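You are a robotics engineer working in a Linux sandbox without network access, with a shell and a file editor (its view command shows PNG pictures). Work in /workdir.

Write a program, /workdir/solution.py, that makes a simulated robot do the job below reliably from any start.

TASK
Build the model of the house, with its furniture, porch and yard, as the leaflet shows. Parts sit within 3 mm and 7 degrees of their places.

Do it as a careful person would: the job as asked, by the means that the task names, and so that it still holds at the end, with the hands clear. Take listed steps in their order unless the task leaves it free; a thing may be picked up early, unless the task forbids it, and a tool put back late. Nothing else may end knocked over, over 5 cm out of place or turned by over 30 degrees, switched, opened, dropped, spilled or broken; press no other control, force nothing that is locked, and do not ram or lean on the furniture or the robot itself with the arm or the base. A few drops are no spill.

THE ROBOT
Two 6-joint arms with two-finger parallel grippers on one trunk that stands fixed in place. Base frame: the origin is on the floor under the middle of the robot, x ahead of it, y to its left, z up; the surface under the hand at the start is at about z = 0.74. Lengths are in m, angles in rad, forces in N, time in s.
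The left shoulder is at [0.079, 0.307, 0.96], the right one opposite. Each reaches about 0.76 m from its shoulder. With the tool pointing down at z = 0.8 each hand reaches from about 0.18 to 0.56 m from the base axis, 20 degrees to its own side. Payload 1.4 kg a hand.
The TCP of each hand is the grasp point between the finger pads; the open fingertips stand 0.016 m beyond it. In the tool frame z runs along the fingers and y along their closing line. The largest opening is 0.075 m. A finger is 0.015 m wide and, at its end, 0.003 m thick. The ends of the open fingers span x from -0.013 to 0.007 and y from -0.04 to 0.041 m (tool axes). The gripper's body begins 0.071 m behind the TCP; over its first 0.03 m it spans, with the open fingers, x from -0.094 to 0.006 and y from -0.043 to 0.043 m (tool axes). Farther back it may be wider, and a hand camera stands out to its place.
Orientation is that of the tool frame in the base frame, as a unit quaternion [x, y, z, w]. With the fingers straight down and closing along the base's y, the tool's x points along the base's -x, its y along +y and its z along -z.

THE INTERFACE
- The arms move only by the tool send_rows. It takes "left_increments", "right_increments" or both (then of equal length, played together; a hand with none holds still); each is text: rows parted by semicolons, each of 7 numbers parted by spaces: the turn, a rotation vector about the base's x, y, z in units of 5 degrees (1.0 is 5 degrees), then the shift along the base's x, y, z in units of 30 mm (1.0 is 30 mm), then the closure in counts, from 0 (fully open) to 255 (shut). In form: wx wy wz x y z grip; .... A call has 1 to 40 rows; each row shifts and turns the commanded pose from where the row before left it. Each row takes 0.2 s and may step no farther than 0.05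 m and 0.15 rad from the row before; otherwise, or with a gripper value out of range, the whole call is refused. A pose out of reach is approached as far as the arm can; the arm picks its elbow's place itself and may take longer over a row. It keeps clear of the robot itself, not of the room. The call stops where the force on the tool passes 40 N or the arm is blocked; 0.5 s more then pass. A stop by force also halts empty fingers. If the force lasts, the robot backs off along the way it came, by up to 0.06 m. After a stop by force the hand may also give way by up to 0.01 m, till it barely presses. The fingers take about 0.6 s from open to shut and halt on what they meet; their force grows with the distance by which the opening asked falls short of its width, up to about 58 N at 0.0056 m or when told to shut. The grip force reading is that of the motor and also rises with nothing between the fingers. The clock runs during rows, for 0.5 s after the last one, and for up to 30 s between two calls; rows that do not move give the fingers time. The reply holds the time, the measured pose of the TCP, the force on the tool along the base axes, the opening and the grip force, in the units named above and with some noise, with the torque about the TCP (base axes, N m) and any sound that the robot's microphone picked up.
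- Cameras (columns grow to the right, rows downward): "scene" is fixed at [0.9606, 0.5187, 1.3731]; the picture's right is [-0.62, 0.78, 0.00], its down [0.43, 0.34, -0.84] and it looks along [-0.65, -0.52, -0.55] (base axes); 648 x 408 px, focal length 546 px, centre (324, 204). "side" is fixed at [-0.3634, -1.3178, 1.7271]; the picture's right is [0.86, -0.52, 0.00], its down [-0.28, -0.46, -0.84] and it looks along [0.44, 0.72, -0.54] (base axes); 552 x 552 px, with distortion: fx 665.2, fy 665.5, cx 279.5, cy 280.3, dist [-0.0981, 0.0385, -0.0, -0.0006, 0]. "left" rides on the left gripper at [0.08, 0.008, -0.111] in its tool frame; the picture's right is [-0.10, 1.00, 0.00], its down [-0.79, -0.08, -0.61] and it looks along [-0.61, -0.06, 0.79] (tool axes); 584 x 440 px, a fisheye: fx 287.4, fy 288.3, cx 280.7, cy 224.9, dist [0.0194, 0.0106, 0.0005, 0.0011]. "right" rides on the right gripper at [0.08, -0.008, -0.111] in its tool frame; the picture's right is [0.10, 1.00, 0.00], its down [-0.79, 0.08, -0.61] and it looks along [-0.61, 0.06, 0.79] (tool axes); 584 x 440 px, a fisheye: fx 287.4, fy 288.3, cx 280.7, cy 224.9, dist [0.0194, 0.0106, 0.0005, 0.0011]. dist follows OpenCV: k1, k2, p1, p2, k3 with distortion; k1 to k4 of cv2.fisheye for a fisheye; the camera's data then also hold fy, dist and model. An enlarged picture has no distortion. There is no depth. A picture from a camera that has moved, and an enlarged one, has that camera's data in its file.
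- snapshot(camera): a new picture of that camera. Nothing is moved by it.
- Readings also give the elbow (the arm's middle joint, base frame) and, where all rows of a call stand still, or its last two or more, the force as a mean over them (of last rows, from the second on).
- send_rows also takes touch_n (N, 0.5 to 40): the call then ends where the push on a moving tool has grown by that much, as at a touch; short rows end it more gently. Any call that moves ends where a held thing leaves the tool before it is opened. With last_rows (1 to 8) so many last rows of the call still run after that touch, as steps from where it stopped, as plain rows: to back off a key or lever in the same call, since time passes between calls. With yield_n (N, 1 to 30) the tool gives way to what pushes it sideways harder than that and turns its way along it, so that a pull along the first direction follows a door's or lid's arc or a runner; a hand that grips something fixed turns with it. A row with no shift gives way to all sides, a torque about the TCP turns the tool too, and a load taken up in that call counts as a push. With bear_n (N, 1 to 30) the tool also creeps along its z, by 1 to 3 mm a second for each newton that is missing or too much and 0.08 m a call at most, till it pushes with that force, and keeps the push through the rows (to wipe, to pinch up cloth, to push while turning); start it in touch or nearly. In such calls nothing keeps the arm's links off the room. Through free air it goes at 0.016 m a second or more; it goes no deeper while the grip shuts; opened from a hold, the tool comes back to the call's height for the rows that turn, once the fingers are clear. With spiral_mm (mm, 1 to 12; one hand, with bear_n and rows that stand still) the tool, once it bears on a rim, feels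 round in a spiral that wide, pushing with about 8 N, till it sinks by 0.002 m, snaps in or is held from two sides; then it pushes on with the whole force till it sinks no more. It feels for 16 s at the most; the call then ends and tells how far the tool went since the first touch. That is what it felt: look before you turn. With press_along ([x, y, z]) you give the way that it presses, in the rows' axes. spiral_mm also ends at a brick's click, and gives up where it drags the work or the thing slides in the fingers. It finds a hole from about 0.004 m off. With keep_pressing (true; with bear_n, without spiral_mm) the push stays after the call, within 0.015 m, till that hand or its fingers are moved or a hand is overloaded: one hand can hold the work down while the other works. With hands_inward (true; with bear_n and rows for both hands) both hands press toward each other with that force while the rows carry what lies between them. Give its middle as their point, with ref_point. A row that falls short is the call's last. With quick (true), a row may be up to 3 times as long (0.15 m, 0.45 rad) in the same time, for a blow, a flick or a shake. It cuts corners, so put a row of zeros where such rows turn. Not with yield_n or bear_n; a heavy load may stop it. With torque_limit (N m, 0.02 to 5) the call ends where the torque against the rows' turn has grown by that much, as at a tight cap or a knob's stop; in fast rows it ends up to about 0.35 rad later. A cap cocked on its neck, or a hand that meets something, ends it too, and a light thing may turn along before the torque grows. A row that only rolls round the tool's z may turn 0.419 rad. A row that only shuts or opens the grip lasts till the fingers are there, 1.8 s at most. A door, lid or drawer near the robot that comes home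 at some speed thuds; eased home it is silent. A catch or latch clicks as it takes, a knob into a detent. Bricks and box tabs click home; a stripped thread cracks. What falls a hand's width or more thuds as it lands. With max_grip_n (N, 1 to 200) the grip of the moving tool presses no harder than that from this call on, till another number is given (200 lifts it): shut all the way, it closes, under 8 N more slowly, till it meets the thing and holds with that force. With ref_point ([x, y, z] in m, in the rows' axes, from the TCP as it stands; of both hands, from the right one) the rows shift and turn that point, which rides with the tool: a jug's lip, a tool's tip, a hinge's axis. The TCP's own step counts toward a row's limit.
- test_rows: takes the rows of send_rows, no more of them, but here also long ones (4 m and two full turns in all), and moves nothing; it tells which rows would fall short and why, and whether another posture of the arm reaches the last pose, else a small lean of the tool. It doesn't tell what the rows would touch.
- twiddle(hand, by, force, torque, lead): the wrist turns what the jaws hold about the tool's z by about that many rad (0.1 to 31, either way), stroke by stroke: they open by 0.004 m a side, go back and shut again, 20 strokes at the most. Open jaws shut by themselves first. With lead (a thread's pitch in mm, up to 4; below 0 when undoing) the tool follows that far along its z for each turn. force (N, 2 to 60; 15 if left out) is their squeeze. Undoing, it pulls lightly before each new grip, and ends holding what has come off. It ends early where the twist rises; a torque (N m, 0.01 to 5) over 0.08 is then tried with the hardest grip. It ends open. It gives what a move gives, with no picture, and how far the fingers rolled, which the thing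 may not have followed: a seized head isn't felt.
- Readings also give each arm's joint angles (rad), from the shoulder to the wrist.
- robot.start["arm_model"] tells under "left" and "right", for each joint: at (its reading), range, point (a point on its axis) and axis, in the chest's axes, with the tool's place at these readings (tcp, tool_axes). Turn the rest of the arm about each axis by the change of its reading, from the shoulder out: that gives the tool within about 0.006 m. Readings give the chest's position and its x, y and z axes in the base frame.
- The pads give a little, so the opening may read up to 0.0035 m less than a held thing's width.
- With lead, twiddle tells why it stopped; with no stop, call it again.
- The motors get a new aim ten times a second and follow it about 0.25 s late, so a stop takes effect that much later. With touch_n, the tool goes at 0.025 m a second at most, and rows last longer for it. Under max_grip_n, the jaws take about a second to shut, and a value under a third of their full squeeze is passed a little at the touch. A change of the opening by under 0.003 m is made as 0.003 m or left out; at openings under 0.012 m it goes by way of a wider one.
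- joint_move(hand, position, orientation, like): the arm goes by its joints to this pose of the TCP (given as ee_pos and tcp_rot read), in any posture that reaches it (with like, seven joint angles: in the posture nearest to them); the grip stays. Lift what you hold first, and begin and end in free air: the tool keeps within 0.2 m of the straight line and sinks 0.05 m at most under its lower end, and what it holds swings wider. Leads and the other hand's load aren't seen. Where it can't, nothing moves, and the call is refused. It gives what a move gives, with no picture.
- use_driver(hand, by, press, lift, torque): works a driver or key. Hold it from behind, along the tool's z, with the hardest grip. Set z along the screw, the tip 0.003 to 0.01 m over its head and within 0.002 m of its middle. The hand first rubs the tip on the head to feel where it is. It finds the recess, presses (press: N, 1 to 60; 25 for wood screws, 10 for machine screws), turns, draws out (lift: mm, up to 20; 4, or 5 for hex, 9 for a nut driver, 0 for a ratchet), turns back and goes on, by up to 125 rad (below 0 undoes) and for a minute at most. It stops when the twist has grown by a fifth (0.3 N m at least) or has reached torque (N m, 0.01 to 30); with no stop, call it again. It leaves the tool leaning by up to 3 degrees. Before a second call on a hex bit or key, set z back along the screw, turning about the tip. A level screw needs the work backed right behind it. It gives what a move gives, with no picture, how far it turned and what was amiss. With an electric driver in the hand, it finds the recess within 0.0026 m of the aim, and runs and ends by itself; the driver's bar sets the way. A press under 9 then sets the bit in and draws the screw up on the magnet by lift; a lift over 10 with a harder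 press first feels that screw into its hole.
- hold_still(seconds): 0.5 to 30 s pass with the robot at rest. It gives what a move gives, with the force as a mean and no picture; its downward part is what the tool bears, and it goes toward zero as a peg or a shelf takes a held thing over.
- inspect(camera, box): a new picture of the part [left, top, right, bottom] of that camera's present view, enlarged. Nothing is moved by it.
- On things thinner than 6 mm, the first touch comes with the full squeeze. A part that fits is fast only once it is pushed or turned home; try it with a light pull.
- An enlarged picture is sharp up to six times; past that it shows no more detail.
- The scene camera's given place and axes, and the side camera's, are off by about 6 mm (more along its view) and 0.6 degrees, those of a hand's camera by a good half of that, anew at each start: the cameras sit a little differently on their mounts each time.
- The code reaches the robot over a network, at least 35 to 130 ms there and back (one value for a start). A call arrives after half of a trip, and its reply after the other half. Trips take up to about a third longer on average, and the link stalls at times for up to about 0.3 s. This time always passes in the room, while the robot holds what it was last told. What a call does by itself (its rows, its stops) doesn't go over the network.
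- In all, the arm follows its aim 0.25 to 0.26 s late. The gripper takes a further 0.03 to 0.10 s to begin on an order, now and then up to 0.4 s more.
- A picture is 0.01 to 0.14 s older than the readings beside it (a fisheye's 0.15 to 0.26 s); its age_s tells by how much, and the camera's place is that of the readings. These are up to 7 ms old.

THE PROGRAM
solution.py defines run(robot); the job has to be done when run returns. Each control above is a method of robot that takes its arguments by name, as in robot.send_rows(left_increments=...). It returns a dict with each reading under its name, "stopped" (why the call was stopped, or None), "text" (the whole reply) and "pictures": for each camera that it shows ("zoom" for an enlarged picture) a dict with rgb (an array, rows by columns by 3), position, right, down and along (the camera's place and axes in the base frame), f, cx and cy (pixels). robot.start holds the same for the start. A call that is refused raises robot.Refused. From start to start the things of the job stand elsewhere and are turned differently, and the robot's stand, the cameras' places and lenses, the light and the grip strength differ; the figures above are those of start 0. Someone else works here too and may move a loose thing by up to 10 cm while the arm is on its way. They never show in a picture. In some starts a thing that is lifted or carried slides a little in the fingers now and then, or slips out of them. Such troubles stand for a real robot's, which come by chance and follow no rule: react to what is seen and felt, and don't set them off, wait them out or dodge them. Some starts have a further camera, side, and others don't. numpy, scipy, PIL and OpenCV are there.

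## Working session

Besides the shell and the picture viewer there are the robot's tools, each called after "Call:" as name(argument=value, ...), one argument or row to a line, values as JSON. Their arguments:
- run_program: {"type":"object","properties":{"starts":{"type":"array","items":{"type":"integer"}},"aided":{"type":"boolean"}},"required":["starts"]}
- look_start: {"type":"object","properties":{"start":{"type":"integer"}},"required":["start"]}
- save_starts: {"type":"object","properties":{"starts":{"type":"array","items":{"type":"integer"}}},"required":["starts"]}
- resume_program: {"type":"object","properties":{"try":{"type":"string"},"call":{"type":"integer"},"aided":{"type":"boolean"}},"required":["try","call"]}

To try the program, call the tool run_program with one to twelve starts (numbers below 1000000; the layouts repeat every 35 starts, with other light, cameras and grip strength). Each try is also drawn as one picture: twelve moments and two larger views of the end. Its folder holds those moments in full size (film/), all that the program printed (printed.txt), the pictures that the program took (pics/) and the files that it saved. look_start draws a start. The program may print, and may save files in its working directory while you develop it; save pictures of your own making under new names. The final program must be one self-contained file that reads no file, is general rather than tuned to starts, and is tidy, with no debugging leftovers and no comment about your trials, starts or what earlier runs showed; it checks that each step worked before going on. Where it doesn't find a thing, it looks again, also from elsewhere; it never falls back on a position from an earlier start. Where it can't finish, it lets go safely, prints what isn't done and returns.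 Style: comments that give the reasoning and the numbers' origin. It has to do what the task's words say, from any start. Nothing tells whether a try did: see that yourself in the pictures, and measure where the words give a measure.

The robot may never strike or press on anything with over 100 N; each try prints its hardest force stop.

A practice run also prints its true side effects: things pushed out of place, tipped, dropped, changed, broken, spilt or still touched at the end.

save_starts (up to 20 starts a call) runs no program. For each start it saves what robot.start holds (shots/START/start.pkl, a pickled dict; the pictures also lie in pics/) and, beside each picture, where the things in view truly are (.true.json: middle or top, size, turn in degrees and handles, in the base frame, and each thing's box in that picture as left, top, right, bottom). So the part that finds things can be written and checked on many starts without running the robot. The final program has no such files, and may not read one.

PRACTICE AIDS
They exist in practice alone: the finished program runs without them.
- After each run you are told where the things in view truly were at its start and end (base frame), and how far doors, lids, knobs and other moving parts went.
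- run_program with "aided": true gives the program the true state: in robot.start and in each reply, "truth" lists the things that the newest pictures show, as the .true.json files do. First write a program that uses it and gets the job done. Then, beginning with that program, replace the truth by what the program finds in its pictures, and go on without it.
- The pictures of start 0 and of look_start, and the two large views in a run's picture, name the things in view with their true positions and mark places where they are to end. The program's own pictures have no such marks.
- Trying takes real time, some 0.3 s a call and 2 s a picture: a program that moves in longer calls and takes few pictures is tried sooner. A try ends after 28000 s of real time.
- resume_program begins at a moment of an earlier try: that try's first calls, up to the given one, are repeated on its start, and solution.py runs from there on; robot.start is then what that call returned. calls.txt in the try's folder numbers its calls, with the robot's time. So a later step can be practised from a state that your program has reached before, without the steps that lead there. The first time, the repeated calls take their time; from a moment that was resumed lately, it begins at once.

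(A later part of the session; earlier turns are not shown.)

View /workdir/v/a.png

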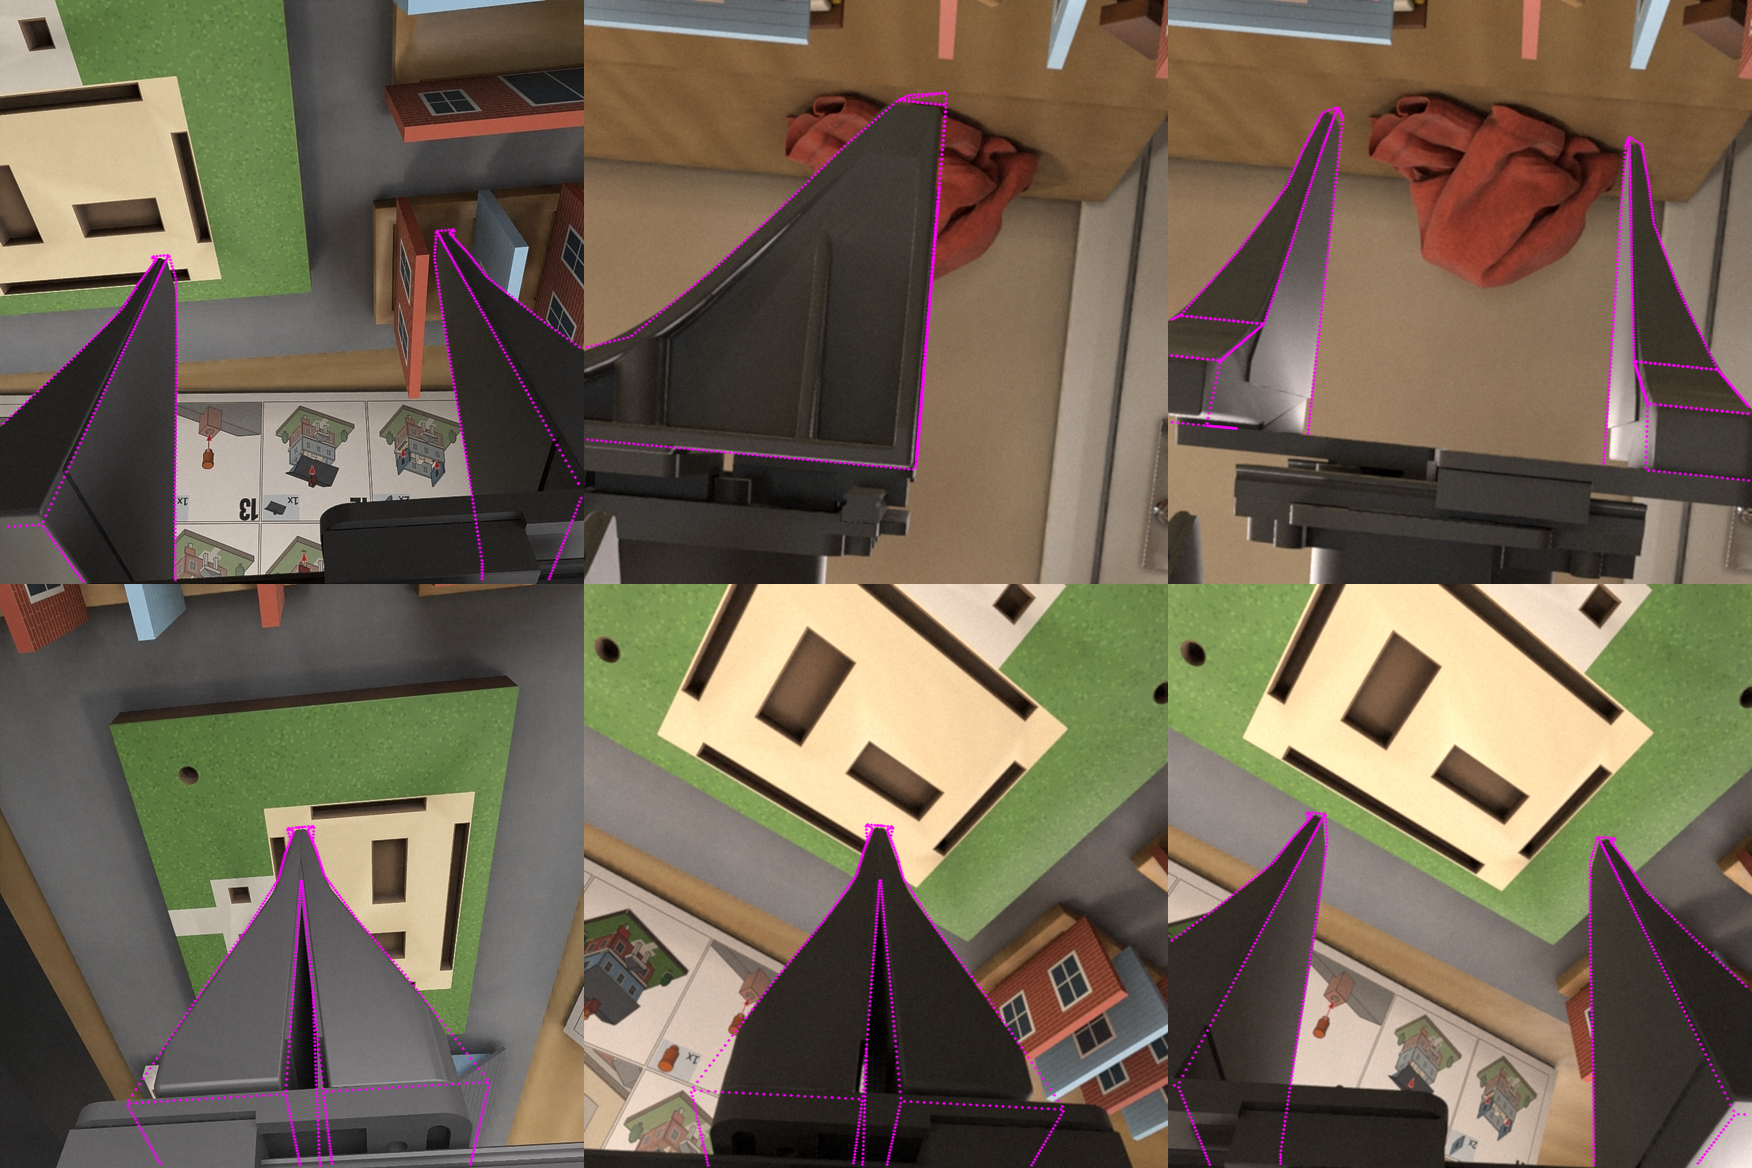

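```bash
cd /workdir; ls; ls dev; wc -l dev/*.py
```

```text
dev
pics
runs
shots
solution.py
start0
v
a_geom.py
b_parts.py
c_fit.py
d_arm.py
data67.pkl
e1.py
e2.py
e3.py
h.py
kin.py
t1.py
t2.py
t3.py
t4.py
t5.py
t6.py
t7.py
th_left.pkl
th_right.pkl
tools.py
x_exp.py
  214 dev/a_geom.py
   16 dev/b_parts.py
  201 dev/c_fit.py
  117 dev/d_arm.py
   20 dev/e1.py
   33 dev/e2.py
   16 dev/e3.py
    1 dev/h.py
   77 dev/kin.py
   13 dev/t1.py
    8 dev/t2.py
   29 dev/t3.py
   20 dev/t4.py
   24 dev/t5.py
    9 dev/t6.py
   26 dev/t7.py
   72 dev/tools.py
   64 dev/x_exp.py
  960 total
```

```bash
cd /workdir/dev; cat a_geom.py b_parts.py
```

```text
import itertools

import cv2
import numpy as np
from scipy.spatial import ConvexHull
from scipy.spatial.transform import Rotation

MM = 1e-3
DEG = np.pi / 180
UP = np.array([0.0, 0.0, 1.0])


# ----------------------------------------------------------------------------------------------
# Poses are 4 x 4 matrices. A small change of pose is six numbers: a turn, then a shift.
# ----------------------------------------------------------------------------------------------

def turn(vector):
    return cv2.Rodrigues(np.array(vector, float))[0]


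def rot(axis, degrees):
    return turn(np.eye(3)['xyz'.index(axis)] * degrees * DEG)


def rotvec(R):
    return Rotation.from_matrix(R[:3, :3]).as_rotvec()


def pose(R=None, p=(0, 0, 0)):
    T = np.eye(4)
    T[:3, 3] = p
    if R is not None:
        T[:3, :3] = R
    return T


def inv(T):
    return pose(T[:3, :3].T, -T[:3, :3].T @ T[:3, 3])


def apply(T, points):
    return np.asarray(points) @ T[:3, :3].T + T[:3, 3]


def shifted(T, shift):
    return pose(T[:3, :3], T[:3, 3] + shift)


def raised(T, height):
    return shifted(T, UP * height)


def nudged(T, change):
    """T turned about its own origin and shifted, both in the outer axes."""
    return pose(turn(change[:3]) @ T[:3, :3], T[:3, 3] + change[3:])


def difference(T, origin):
    """The change that nudges origin to T."""
    return np.r_[rotvec(T[:3, :3] @ origin[:3, :3].T), T[:3, 3] - origin[:3, 3]]


def unit(v):
    return v / np.maximum(np.linalg.norm(v, axis=-1, keepdims=True), 1e-12)


def skew(v):
    return np.array([[0, -v[2], v[1]], [v[2], 0, -v[0]], [-v[1], v[0], 0]])


def heading(T):
    return np.degrees(np.arctan2(T[1, 0], T[0, 0]))


def lean(T):
    return np.degrees(np.arccos(np.clip(T[2, 2], -1, 1)))


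# ----------------------------------------------------------------------------------------------
# Shapes: unions of convex solids plus painted lines. They are written in mm and kept in metres.
# ----------------------------------------------------------------------------------------------

class Solid:
    """The convex hull of some points, in one colour."""

    def __init__(self, points, colour=None):
        points = np.array(points, float) * MM
        hull = ConvexHull(points)
        planes, face_of = [], []
        for equation in hull.equations:
            same = [i for i, p in enumerate(planes) if np.abs(p - equation).max() < 1e-6]
            if not same:
                planes.append(equation)
            face_of.append(same[0] if same else len(planes) - 1)
        self.colour = colour
        self.planes = np.array(planes)
        self.corners = points[hull.vertices]
        self.triangles = points[hull.simplices]
        self.edges = []
        for i, neighbours in enumerate(hull.neighbors):
            for j in neighbours:
                if j > i and face_of[i] != face_of[j]:
                    a, b = np.intersect1d(hull.simplices[i], hull.simplices[j])
                    self.edges.append((points[a], points[b], planes[face_of[i]][:3], planes[face_of[j]][:3]))


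def rectangle(x, y, z, centre=(0, 0)):
    return [(centre[0] + a * x / 2, centre[1] + b * y / 2, z) for a, b in ((-1, -1), (1, -1), (1, 1), (-1, 1))]


def circle(diameter, z, centre=(0, 0), n=16):
    angles = np.arange(n) * 2 * np.pi / n
    return [(centre[0] + diameter / 2 * np.cos(a), centre[1] + diameter / 2 * np.sin(a), z) for a in angles]


def box(x, y, z, colour=None):
    """A box from its (low, high) along each axis; a single number is a width about zero."""
    spans = [(-s / 2, s / 2) if np.isscalar(s) else s for s in (x, y, z)]
    return Solid(list(itertools.product(*spans)), colour)


def outline(points, normal=UP, closed=True):
    """Painted lines or the rim of a hole, on a face with this normal."""
    points = np.array(points, float) * MM
    ends = zip(points, np.roll(points, -1, 0)) if closed else zip(points[:-1], points[1:])
    return [(a, b, np.array(normal, float), np.array(normal, float)) for a, b in ends]


class Shape:
    def __init__(self, solids, lines=()):
        self.solids = solids
        self.corners = np.vstack([s.corners for s in solids])
        self.low, self.high = self.corners.min(0), self.corners.max(0)
        self.middle = (self.low + self.high) / 2
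        self.radius = np.linalg.norm(self.corners - self.middle, axis=1).max()
        self.planes = np.vstack([s.planes for s in solids])
        self.first = np.cumsum([0] + [len(s.planes) for s in solids[:-1]])
        edges = [e for s in solids for e in s.edges]
        self.edges = np.array(edges + list(lines))
        self.painted = np.arange(len(self.edges)) >= len(edges)
        self._samples, self._skins = {}, {}

    def distance(self, points):
        """Signed distance of points; beyond corners it is on the small, safe side."""
        heights = points @ self.planes[:, :3].T + self.planes[:, 3]
        return np.maximum.reduceat(heights, self.first, axis=1).min(1)

    def cast(self, origin, rays):
        """Where origin + t * ray first meets the shape: t (inf for a miss) and the solid's number."""
        slope = rays @ self.planes[:, :3].T
        slope[np.abs(slope) < 1e-12] = 1e-12
        t = -(self.planes[:, :3] @ origin + self.planes[:, 3]) / slope
        enter = np.maximum.reduceat(np.where(slope < 0, t, -np.inf), self.first, axis=1)
        leave = np.minimum.reduceat(np.where(slope > 0, t, np.inf), self.first, axis=1)
        enter[(enter > leave) | (enter < 0)] = np.inf
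        return enter.min(1), enter.argmin(1)

    def edge_samples(self, spacing):
        """Points along the edges: place, direction, the two faces' normals and 'is painted'."""
        spacing = 2.0 ** np.round(np.log2(spacing))
        if spacing not in self._samples:
            a, b = self.edges[:, 0], self.edges[:, 1]
            length = np.linalg.norm(b - a, axis=1)
            count = np.round(length / spacing).astype(int).clip(length > 0.3 * spacing, None)
            which = np.repeat(np.arange(len(a)), count)
            along = np.concatenate([(np.arange(n) + 0.5) / n for n in count if n])
            points = a[which] + along[:, None] * (b - a)[which]
            n1, n2, painted = self.edges[which, 2], self.edges[which, 3], self.painted[which]
            # Where two solids join flush there is no edge to be seen: the face runs on beyond it.
            keep = np.ones(len(points), bool)
            for n, m in ((n1, n2), (n2, n1)):
                onward = unit(m - n * (m * n).sum(1, keepdims=True))
                beyond = points + 0.2 * MM * onward
                keep &= (self.distance(beyond - 0.05 * MM * n) > 0) | (self.distance(beyond + 0.05 * MM * n) < 0)
            keep |= painted
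            self._samples[spacing] = tuple(v[keep] for v in (points, unit(b - a)[which], n1, n2, painted))
        return self._samples[spacing]

    def skin(self, spacing):
        """Points all over the surface, for collision checks."""
        if spacing not in self._skins:
            points = []
            for a, b, c in np.vstack([s.triangles for s in self.solids]):
                n = int(np.ceil(max(np.linalg.norm(e) for e in (b - a, c - a, c - b)) / spacing))
                i, j = np.nonzero(np.add.outer(np.arange(n + 1), np.arange(n + 1)) <= n)
                points.append(a + np.outer(i / n, b - a) + np.outer(j / n, c - a))
            points = np.vstack([self.corners] + points)
            points = points[self.distance(points) > -0.1 * MM]
            cells = np.round(points / spacing).astype(int)
            self._skins[spacing] = np.vstack([self.corners, points[np.unique(cells, axis=0, return_index=True)[1]]])
        return self._skins[spacing]


class Body:
    """Something with a pose: a part, a fixture, a hand or a camera."""

    def __init__(self, shape, T, name=''):
        self.shape, self.T, self.name = shape, T, name

    @property
    def middle(self):
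        return apply(self.T, self.shape.middle)

    def distance(self, points):
        return self.shape.distance(apply(inv(self.T), points))

    def cast(self, origin, rays):
        """As Shape.cast, in the outer frame; rays that pass wide are sorted out first."""
        t, solid = np.full(len(rays), np.inf), np.zeros(len(rays), int)
        near = np.linalg.norm(np.cross(unit(rays), self.middle - origin), axis=1) < self.shape.radius
        if near.any():
            t[near], solid[near] = self.shape.cast(apply(inv(self.T), origin), rays[near] @ self.T[:3, :3])
        return t, solid

HOUSE_Y = 28
def base_shape():
    lines = outline(rectangle(154.4, 114.4, 0, (0, 28)))
    for c in ((0, -24), (0, 80)):
        lines += outline(rectangle(116.6, 8.5, 0, c))
    for c in ((-72, 28), (72, 28)):
        lines += outline(rectangle(8.5, 63, 0, c))
    lines += outline(rectangle(46.6, 20.6, 0, (-28, 40))) + outline(rectangle(24.6, 46.6, 0, (32, 28)))
    for c in ((-19, -52), (19, -52)):
        lines += outline(rectangle(12.5, 12.5, 0, c))
    for c in ((-101, -66), (108, 62)):
        lines += outline(circle(10, 0, c, 8))
    lines += outline(rectangle(14.3, 7.3, 0, (88, -70)))
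    for s in (-1, 1):
        lines += outline([(32.1 * s, -29, 0), (32.1 * s, -68.2, 0), (11 * s, -68.2, 0), (11 * s, -100, 0)], closed=False)
    return Shape([box(260, 200, (-22, 0), 'green')], lines)
```

```bash
cd /workdir/dev; cat c_fit.py d_arm.py
```

```text
# ----------------------------------------------------------------------------------------------
# Measuring: the edges of known shapes are fitted to the pictures. Cameras and things are
# adjusted together, so what counts (a part against its hole) doesn't rest on the arm's readings.
# ----------------------------------------------------------------------------------------------

class View:
    """A picture, with the Body that stands for its camera (x right, y down, z along)."""

    def __init__(self, picture, camera):
        self.camera = camera
        self.rgb = np.asarray(picture['rgb'])
        self.image = cv2.GaussianBlur(self.rgb.astype(np.float32), (0, 0), 0.8)
        self.size = np.array(self.rgb.shape[1::-1])
        self.f = np.array([picture['f'], picture.get('fy', picture['f'])], float)
        self.centre = np.array([picture['cx'], picture['cy']], float) - 0.5
        self.lens, self.dist = picture.get('model'), picture.get('dist')
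        self.blockers = []

    def pixels(self, rays):
        """Directions in the camera's axes to pixels."""
        xy, z = rays[..., :2], rays[..., 2:]
        if self.lens == 'fisheye':
            r = np.maximum(np.linalg.norm(xy, axis=-1, keepdims=True), 1e-12)
            a = np.arctan2(r, z)
            xy = xy / r * a * np.polyval([*self.dist[::-1], 1], a * a)
        else:
            xy = xy / np.maximum(z, 1e-6)
            if self.lens:
                k1, k2, p1, p2, k3 = self.dist
                x, y = xy[..., :1], xy[..., 1:]
                r2 = np.minimum(x * x + y * y, 1.0)
                xy = xy * (1 + r2 * (k1 + r2 * (k2 + r2 * k3))) + np.concatenate(
                    [2 * p1 * x * y + p2 * (r2 + 2 * x * x), p1 * (r2 + 2 * y * y) + 2 * p2 * x * y], -1)
        return xy * self.f + self.centre

    def project(self, points):
        return self.pixels(apply(inv(self.camera.T), points))

    def rays(self, pixels):
        """Pixels to unit directions in the base frame."""
        xy = (np.asarray(pixels, float) - self.centre) / self.f
        if self.lens == 'fisheye':
            r = np.maximum(np.linalg.norm(xy, axis=-1, keepdims=True), 1e-12)
            a = r
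            for _ in range(5):
                a = r / np.polyval([*self.dist[::-1], 1], a * a)
            local = np.concatenate([xy / r * np.sin(a), np.cos(a)], -1)
        else:
            local = np.concatenate([xy, np.ones_like(xy[..., :1])], -1)
            for _ in range(4 if self.lens else 0):
                local[..., :2] += (pixels - self.pixels(local)) / self.f
        return unit(local) @ self.camera.T[:3, :3].T

    def on_plane(self, pixels, height):
        rays, eye = self.rays(pixels), self.camera.T[:3, 3]
        return eye + rays * (height - eye[2]) / np.minimum(rays[..., 2:], -1e-3)

    def inside(self, pixels, margin=2):
        ok = np.all((pixels >= margin) & (pixels <= self.size - 1 - margin), axis=-1)
        if self.lens == 'fisheye':  # its corners are black beyond about 315 px
            ok &= np.linalg.norm(pixels - self.centre, axis=-1) < 305
        return ok

    def sample(self, pixels):
        flat = pixels.reshape(len(pixels), -1, 2).astype(np.float32)
        colours = cv2.remap(self.image, flat, None, cv2.INTER_LINEAR, borderMode=cv2.BORDER_REPLICATE)
        return colours.reshape(*pixels.shape[:-1], 3)

    def hidden(self, points, others):
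        """Which of these points the other bodies or the robot's own hands cover."""
        eye = self.camera.T[:3, 3]
        covered = np.zeros(len(points), bool)
        limit = 1 - 0.3 * MM / np.linalg.norm(points - eye, axis=1)
        riding = [Body(shape, holder.T @ T) for shape, holder, T in self.blockers]
        for other in [*others, *riding]:
            covered |= other.cast(eye, points - eye)[0] < limit
        return covered


def visible_edges(view, body, others, spacing=6, margin=2):
    """The edge points of a body that this view should show: place and direction in the body's frame."""
    eye = apply(inv(body.T), view.camera.T[:3, 3])
    pixel = max(np.linalg.norm(eye - body.shape.middle), 0.08) / view.f[0]
    points, along, n1, n2, painted = body.shape.edge_samples(max(spacing * pixel, 0.5 * MM))
    sight = unit(eye - points)
    c1, c2 = (n1 * sight).sum(1), (n2 * sight).sum(1)
    crease = (np.minimum(c1, c2) > 0) & ((n1 * n2).sum(1) < 0.8)
    ok = np.where(painted, c1 > 0.15, (c1 * c2 < 0) | crease) & (np.abs((along * sight).sum(1)) < 0.97)
    ok[ok] = view.inside(view.project(apply(body.T, points[ok])), margin)
    if ok.any():
        ok[ok] = ~view.hidden(apply(body.T, points[ok]), [body] + [o for o in others if o is not body])
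    return points[ok], along[ok]


class Matches:
    """For each visible edge point of a body, the strongest steps of colour found across it."""

    def __init__(self, view, body, others, reach, spacing=6):
        self.view, self.body = view, body
        self.points, along = visible_edges(view, body, others, spacing)
        self.count = len(self.points)
        if not self.count:
            return
        T = inv(view.camera.T) @ body.T
        ray = unit(apply(T, self.points))
        self.across = unit(np.cross(ray, along @ T[:3, :3].T))
        # Pixels per radian across the edge, so that all below is in pixels for any lens.
        at = view.pixels(ray)
        tangent = unit(view.pixels(ray + 1e-4 * np.cross(self.across, ray)) - at)
        normal = np.c_[-tangent[:, 1], tangent[:, 0]]
        self.scale = ((view.pixels(ray + 1e-4 * self.across) - at) * normal).sum(1) / 1e-4
        offsets = np.arange(-np.ceil(reach) - 2, np.ceil(reach) + 3)
        grid = (at[:, None, None] + offsets[:, None, None] * normal[:, None, None]
                + np.array([-2, 0, 2])[:, None] * tangent[:, None, None])
        profile = view.sample(grid).mean(2)
        # Steps in dark places count for more, as they do for the eye.
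        gain = 1 / np.sqrt((profile[:, 1:-1].mean(2) + 40) / 160)
        step = np.linalg.norm(profile[:, 2:] - profile[:, :-2], axis=2) / 2 * gain
        left, mid, right = step[:, :-2], step[:, 1:-1], step[:, 2:]
        peak = np.where((mid > left) & (mid >= right), mid, 0)
        best = np.argsort(-peak, axis=1)[:, :4]
        left, mid, right, peak = (np.take_along_axis(v, best, 1) for v in (left, mid, right, peak))
        self.offsets = offsets[2:-2][best] + 0.5 * (left - right) / np.minimum(left - 2 * mid + right, -1e-6)
        self.strength = peak ** 2 / (peak ** 2 + 8.0 ** 2) * (peak / (peak.max(1, keepdims=True) + 1e-6)) ** 0.5

    def terms(self, blur):
        """Each point's distance from its likely step (px), its weight, and its derivatives."""
        camera = self.view.camera.T
        world = apply(self.body.T, self.points)
        sight = world - camera[:3, 3]
        normal = self.across @ camera[:3, :3].T * (self.scale / np.linalg.norm(sight, axis=1))[:, None]
        gap = (sight * normal).sum(1)[:, None] - self.offsets
        share = self.strength * np.exp(-0.5 * (gap / blur) ** 2)
        total = share.sum(1)
        residual = (share * gap).sum(1) / (total + 1e-9)
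        by_body = np.c_[np.cross(world - self.body.T[:3, 3], normal), normal]
        by_camera = -np.c_[np.cross(sight, normal), normal]
        return residual, total / (total + 0.15), by_body, by_camera

    def support(self, blur=1.5):
        """The share of the edge points that have a clear step right on them."""
        return float(self.terms(blur)[1].mean()) if self.count else 0.0


def spread(turn_deg, shift_mm):
    """The covariance of a pose from its standard deviations, one for all axes or three."""
    return np.diag(np.r_[np.broadcast_to(turn_deg, 3) * DEG, np.broadcast_to(shift_mm, 3) * MM] ** 2)


class Prior:
    """The belief that body stands at T in the frame of anchor (or of the robot), give or take."""

    def __init__(self, body, T, covariance, anchor=None):
        self.body, self.T, self.anchor = body, T.copy(), anchor
        self.root = np.linalg.inv(np.linalg.cholesky(covariance))

    def terms(self):
        frame = self.anchor.T if self.anchor else np.eye(4)
        root = self.root @ np.kron(np.eye(2), frame[:3, :3].T)
        by_anchor = -np.eye(6)
        by_anchor[3:, :3] = skew(self.body.T[:3, 3] - frame[:3, 3])
        return root @ difference(self.body.T, frame @ self.T), root, root @ by_anchor


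def adjust(matches, priors, blurs):
    """Gauss-Newton over all bodies that have a prior. Returns their covariance, in that order."""
    free = list(dict.fromkeys(p.body for p in priors))
    slot = {body: slice(6 * i, 6 * i + 6) for i, body in enumerate(free)}
    for blur in blurs:
        H, g = np.zeros((6 * len(free),) * 2), np.zeros(6 * len(free))
        blocks = []
        for m in matches:
            residual, weight, by_body, by_camera = m.terms(blur)
            # Neighbouring points share their errors, so many of them count as no more than 60.
            w = np.sqrt(weight * min(1, 60 / m.count)) / max(0.5 * blur, 0.5)
            blocks.append((residual * w, [(m.body, by_body * w[:, None]), (m.view.camera, by_camera * w[:, None])]))
        for p in priors:
            residual, by_body, by_anchor = p.terms()
            blocks.append((residual, [(p.body, by_body), (p.anchor, by_anchor)]))
        for residual, parts in blocks:
            parts = [(slot[body], J) for body, J in parts if body in slot]
            for i, J in parts:
                g[i] += J.T @ residual
                for k, K in parts:
                    H[i, k] += J.T @ K
        step = -np.linalg.solve(H, g)
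        for body in free:
            body.T = nudged(body.T, step[slot[body]])
    covariance = np.linalg.inv(H)
    return {body: covariance[slot[body], slot[body]] for body in free}


def fit(pairs, others, priors, reaches=(10, 5, 3), spacing=6):
    """Fit the (view, body) pairs, searching ever nearer. Returns the last matches and covariances."""
    for reach in reaches:
        matches = [Matches(view, body, others, reach, spacing) for view, body in pairs]
        blurs = np.geomspace(max(reach / 2, 1.5), max(reach / 5, 1.0), 5)
        covariance = adjust([m for m in matches if m.count], priors, blurs)
    return matches, covariance


# ----------------------------------------------------------------------------------------------
# The arms. Link lengths are those of robot.start["arm_model"]; the locked third joint is left out.
# ----------------------------------------------------------------------------------------------

SIDES = {'left': 1, 'right': -1}
DOWN = np.diag([-1.0, 1.0, -1.0])       # the tool pointing straight down
WRIST = np.array([-0.044, 0, -0.1663])  # where the last two axes meet, in the tool's frame
# The joints' ranges less 0.08 rad, since the controller cuts rows short 0.04 rad before the ends.
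# The elbow also keeps 0.3 rad from straight (0.24), where the arm gets weak and unsteady.
LOWEST = np.array([-1.4, -1.45, 0.55, -1.45, 0.3, -1.98])
HIGHEST = np.array([1.9, 1.98, 2.85, 1.45, 2.84, 1.98])


def link_frames(side, q, stretch=(0, 0, 0)):
    """The frames of the six joints and of the tool."""
    steps = (((0, 0, -side * q[0]), (0.06, 0.3 * side, 0.96)),
             ((0, q[1], 0), (0.02, stretch[0], 0)),
             ((0, q[2] - np.pi / 2, 0), (0, 0, 0.264 + stretch[1])),
             ((0, q[3] - np.pi / 2, 0), (0.245 + stretch[2], 0, 0.06)),
             ((side * (q[4] - np.pi / 2), 0, 0), (0, 0, -0.074)),
             ((0, 0, side * q[5]), (0, 0, 0)))
    frames = [pose(turn(steps[0][0]), steps[0][1])]
    for rotation, shift in steps[1:]:
        frames.append(frames[-1] @ pose(turn(rotation), shift))
    return frames + [frames[-1] @ pose(DOWN, -DOWN @ WRIST)]


def joints_for(side, T):
    """Joint angles for a tool pose. Out of reach, the elbow's angle comes out below its range."""
    x, y, z = apply(T, WRIST) - (0.06, 0.3 * side, 0.96)
    azimuth = np.arctan2(y, x)
    M = turn((0, 0, -azimuth)) @ T[:3, :3] @ DOWN
    pitch, swing, roll = np.arctan2(M[0, 2], M[2, 2]), -np.arcsin(np.clip(M[1, 2], -1, 1)), np.arctan2(M[1, 0], M[1, 1])
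    r, z = np.hypot(x, y) - 0.02 + 0.074 * np.sin(pitch), z + 0.074 * np.cos(pitch)
    upper, fore = 0.264, np.hypot(0.245, 0.06)
    bend = np.arccos(np.clip((r * r + z * z - upper ** 2 - fore ** 2) / (2 * upper * fore), -1, 1))
    shoulder = np.arctan2(r, z) - np.arctan2(fore * np.sin(bend), upper + fore * np.cos(bend))
    elbow = bend + np.arctan2(0.06, 0.245)
    return np.array([-side * azimuth, shoulder, elbow, pitch + np.pi - shoulder - elbow,
                     side * swing + np.pi / 2, side * roll])


def slack(q):
    """How far (rad) the nearest joint is from the end of its range; negative beyond it."""
    return min((q - LOWEST).min(), (HIGHEST - q).min())


def camera_pose(picture):
    u, _, v = np.linalg.svd(np.c_[picture['right'], picture['down'], picture['along']])
    return pose(u @ v, picture['position'])


class Calibration:
    """Where a hand's camera truly is for given joint readings: a Kalman filter fed by the pictures.

    The unknowns: the stand of the arm, the joints' zeros, their sag under the arm's weight, their
    play, three link lengths, the camera's mount, and a drift that is forgotten as the joints move.
    """
    STAND, ZERO, SAG, PLAY, LINKS, MOUNT, DRIFT = (slice(a, b) for a, b in itertools.pairwise((0, 6, 12, 18, 24, 27, 33, 39)))
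    WANDER = 0.08 * DEG
    NOISE = spread(0.03, 0.12)

    def __init__(self, side, mount):
        self.side, self.mount = side, mount
        self.state = np.zeros(39)
        self.covariance = np.diag(np.r_[
            np.r_[1.2, 1.2, 2] * DEG, np.r_[25, 25, 8] * MM, np.full(6, 2.0) * DEG,
            np.r_[0, 0.1, 0.15, 0.8, 0.8, 0] * DEG, np.full(6, 0.08) * DEG, np.full(3, 1.5) * MM,
            np.full(3, 0.5) * DEG, np.full(3, 3.5) * MM, np.full(6, self.WANDER)] ** 2)
        self.q, self.play = None, np.zeros(6)

    def follow(self, q):
        """Take note of a new reading."""
        if self.q is not None:
            self.play = np.clip(self.play + (q - self.q) / (0.12 * DEG), -1, 1)
            keep = np.ones(39)
            keep[self.DRIFT] = np.exp(-np.abs(q - self.q) / 0.05 - np.linalg.norm(q - self.q) / 0.5 - 0.02)
            self.state *= keep
            self.covariance = self.covariance * np.outer(keep, keep) + np.diag((1 - keep ** 2) * self.WANDER ** 2)
        self.q = q

    def weights(self, q):
        """The torque (N m) of the links' weight at each joint, with guessed masses: only its course matters."""
        frames = link_frames(self.side, q)
        masses = ((1.0, (0, 0, 0.13)), (1.0, (0.12, 0, 0.05)), (0.45, (0, 0, -0.05)), (0.4, (0, 0, -0.02)), (0.7, (0, 0, -0.08)))
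        loads = [(mass, apply(frame, at)) for (mass, at), frame in zip(masses, frames[1:6])]
        torques = np.zeros(6)
        for j in range(1, 5):
            axis = frames[j][:3, 1] if j < 4 else frames[j][:3, 0] * self.side
            arm = sum(mass * (at - frames[j][:3, 3]) for mass, at in loads[j - 1:])
            torques[j] = 9.81 * (arm[0] * axis[1] - arm[1] * axis[0])
        return torques

    def camera(self, q, state=None, torques=None):
        s = self.state if state is None else state
        torques = self.weights(q) if torques is None else torques
        true = q + s[self.ZERO] + s[self.SAG] * torques + s[self.PLAY] * self.play + s[self.DRIFT]
        shoulder = pose(None, (0.06, 0.3 * self.side, 0.96))
        tool = nudged(shoulder, s[self.STAND]) @ inv(shoulder) @ link_frames(self.side, true, s[self.LINKS])[-1]
        return tool @ self.mount @ nudged(np.eye(4), s[self.MOUNT])

    def predict(self):
        """The camera's pose now, its covariance, and its derivatives by the unknowns."""
        torques = self.weights(self.q)
        T = self.camera(self.q, None, torques)
        J = np.array([difference(self.camera(self.q, self.state + d, torques), T) for d in np.eye(39) * 1e-5]).T / 1e-5
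        return T, J @ self.covariance @ J.T + self.NOISE, J

    def learn(self, seen, covariance):
        """Take over the pose and covariance that a fit made of the prediction."""
        T, expected, J = self.predict()
        gain = self.covariance @ J.T @ np.linalg.inv(expected)
        self.state += gain @ difference(seen, T)
        self.covariance -= gain @ (expected - covariance) @ gain.T
        self.covariance = (self.covariance + self.covariance.T) / 2
```

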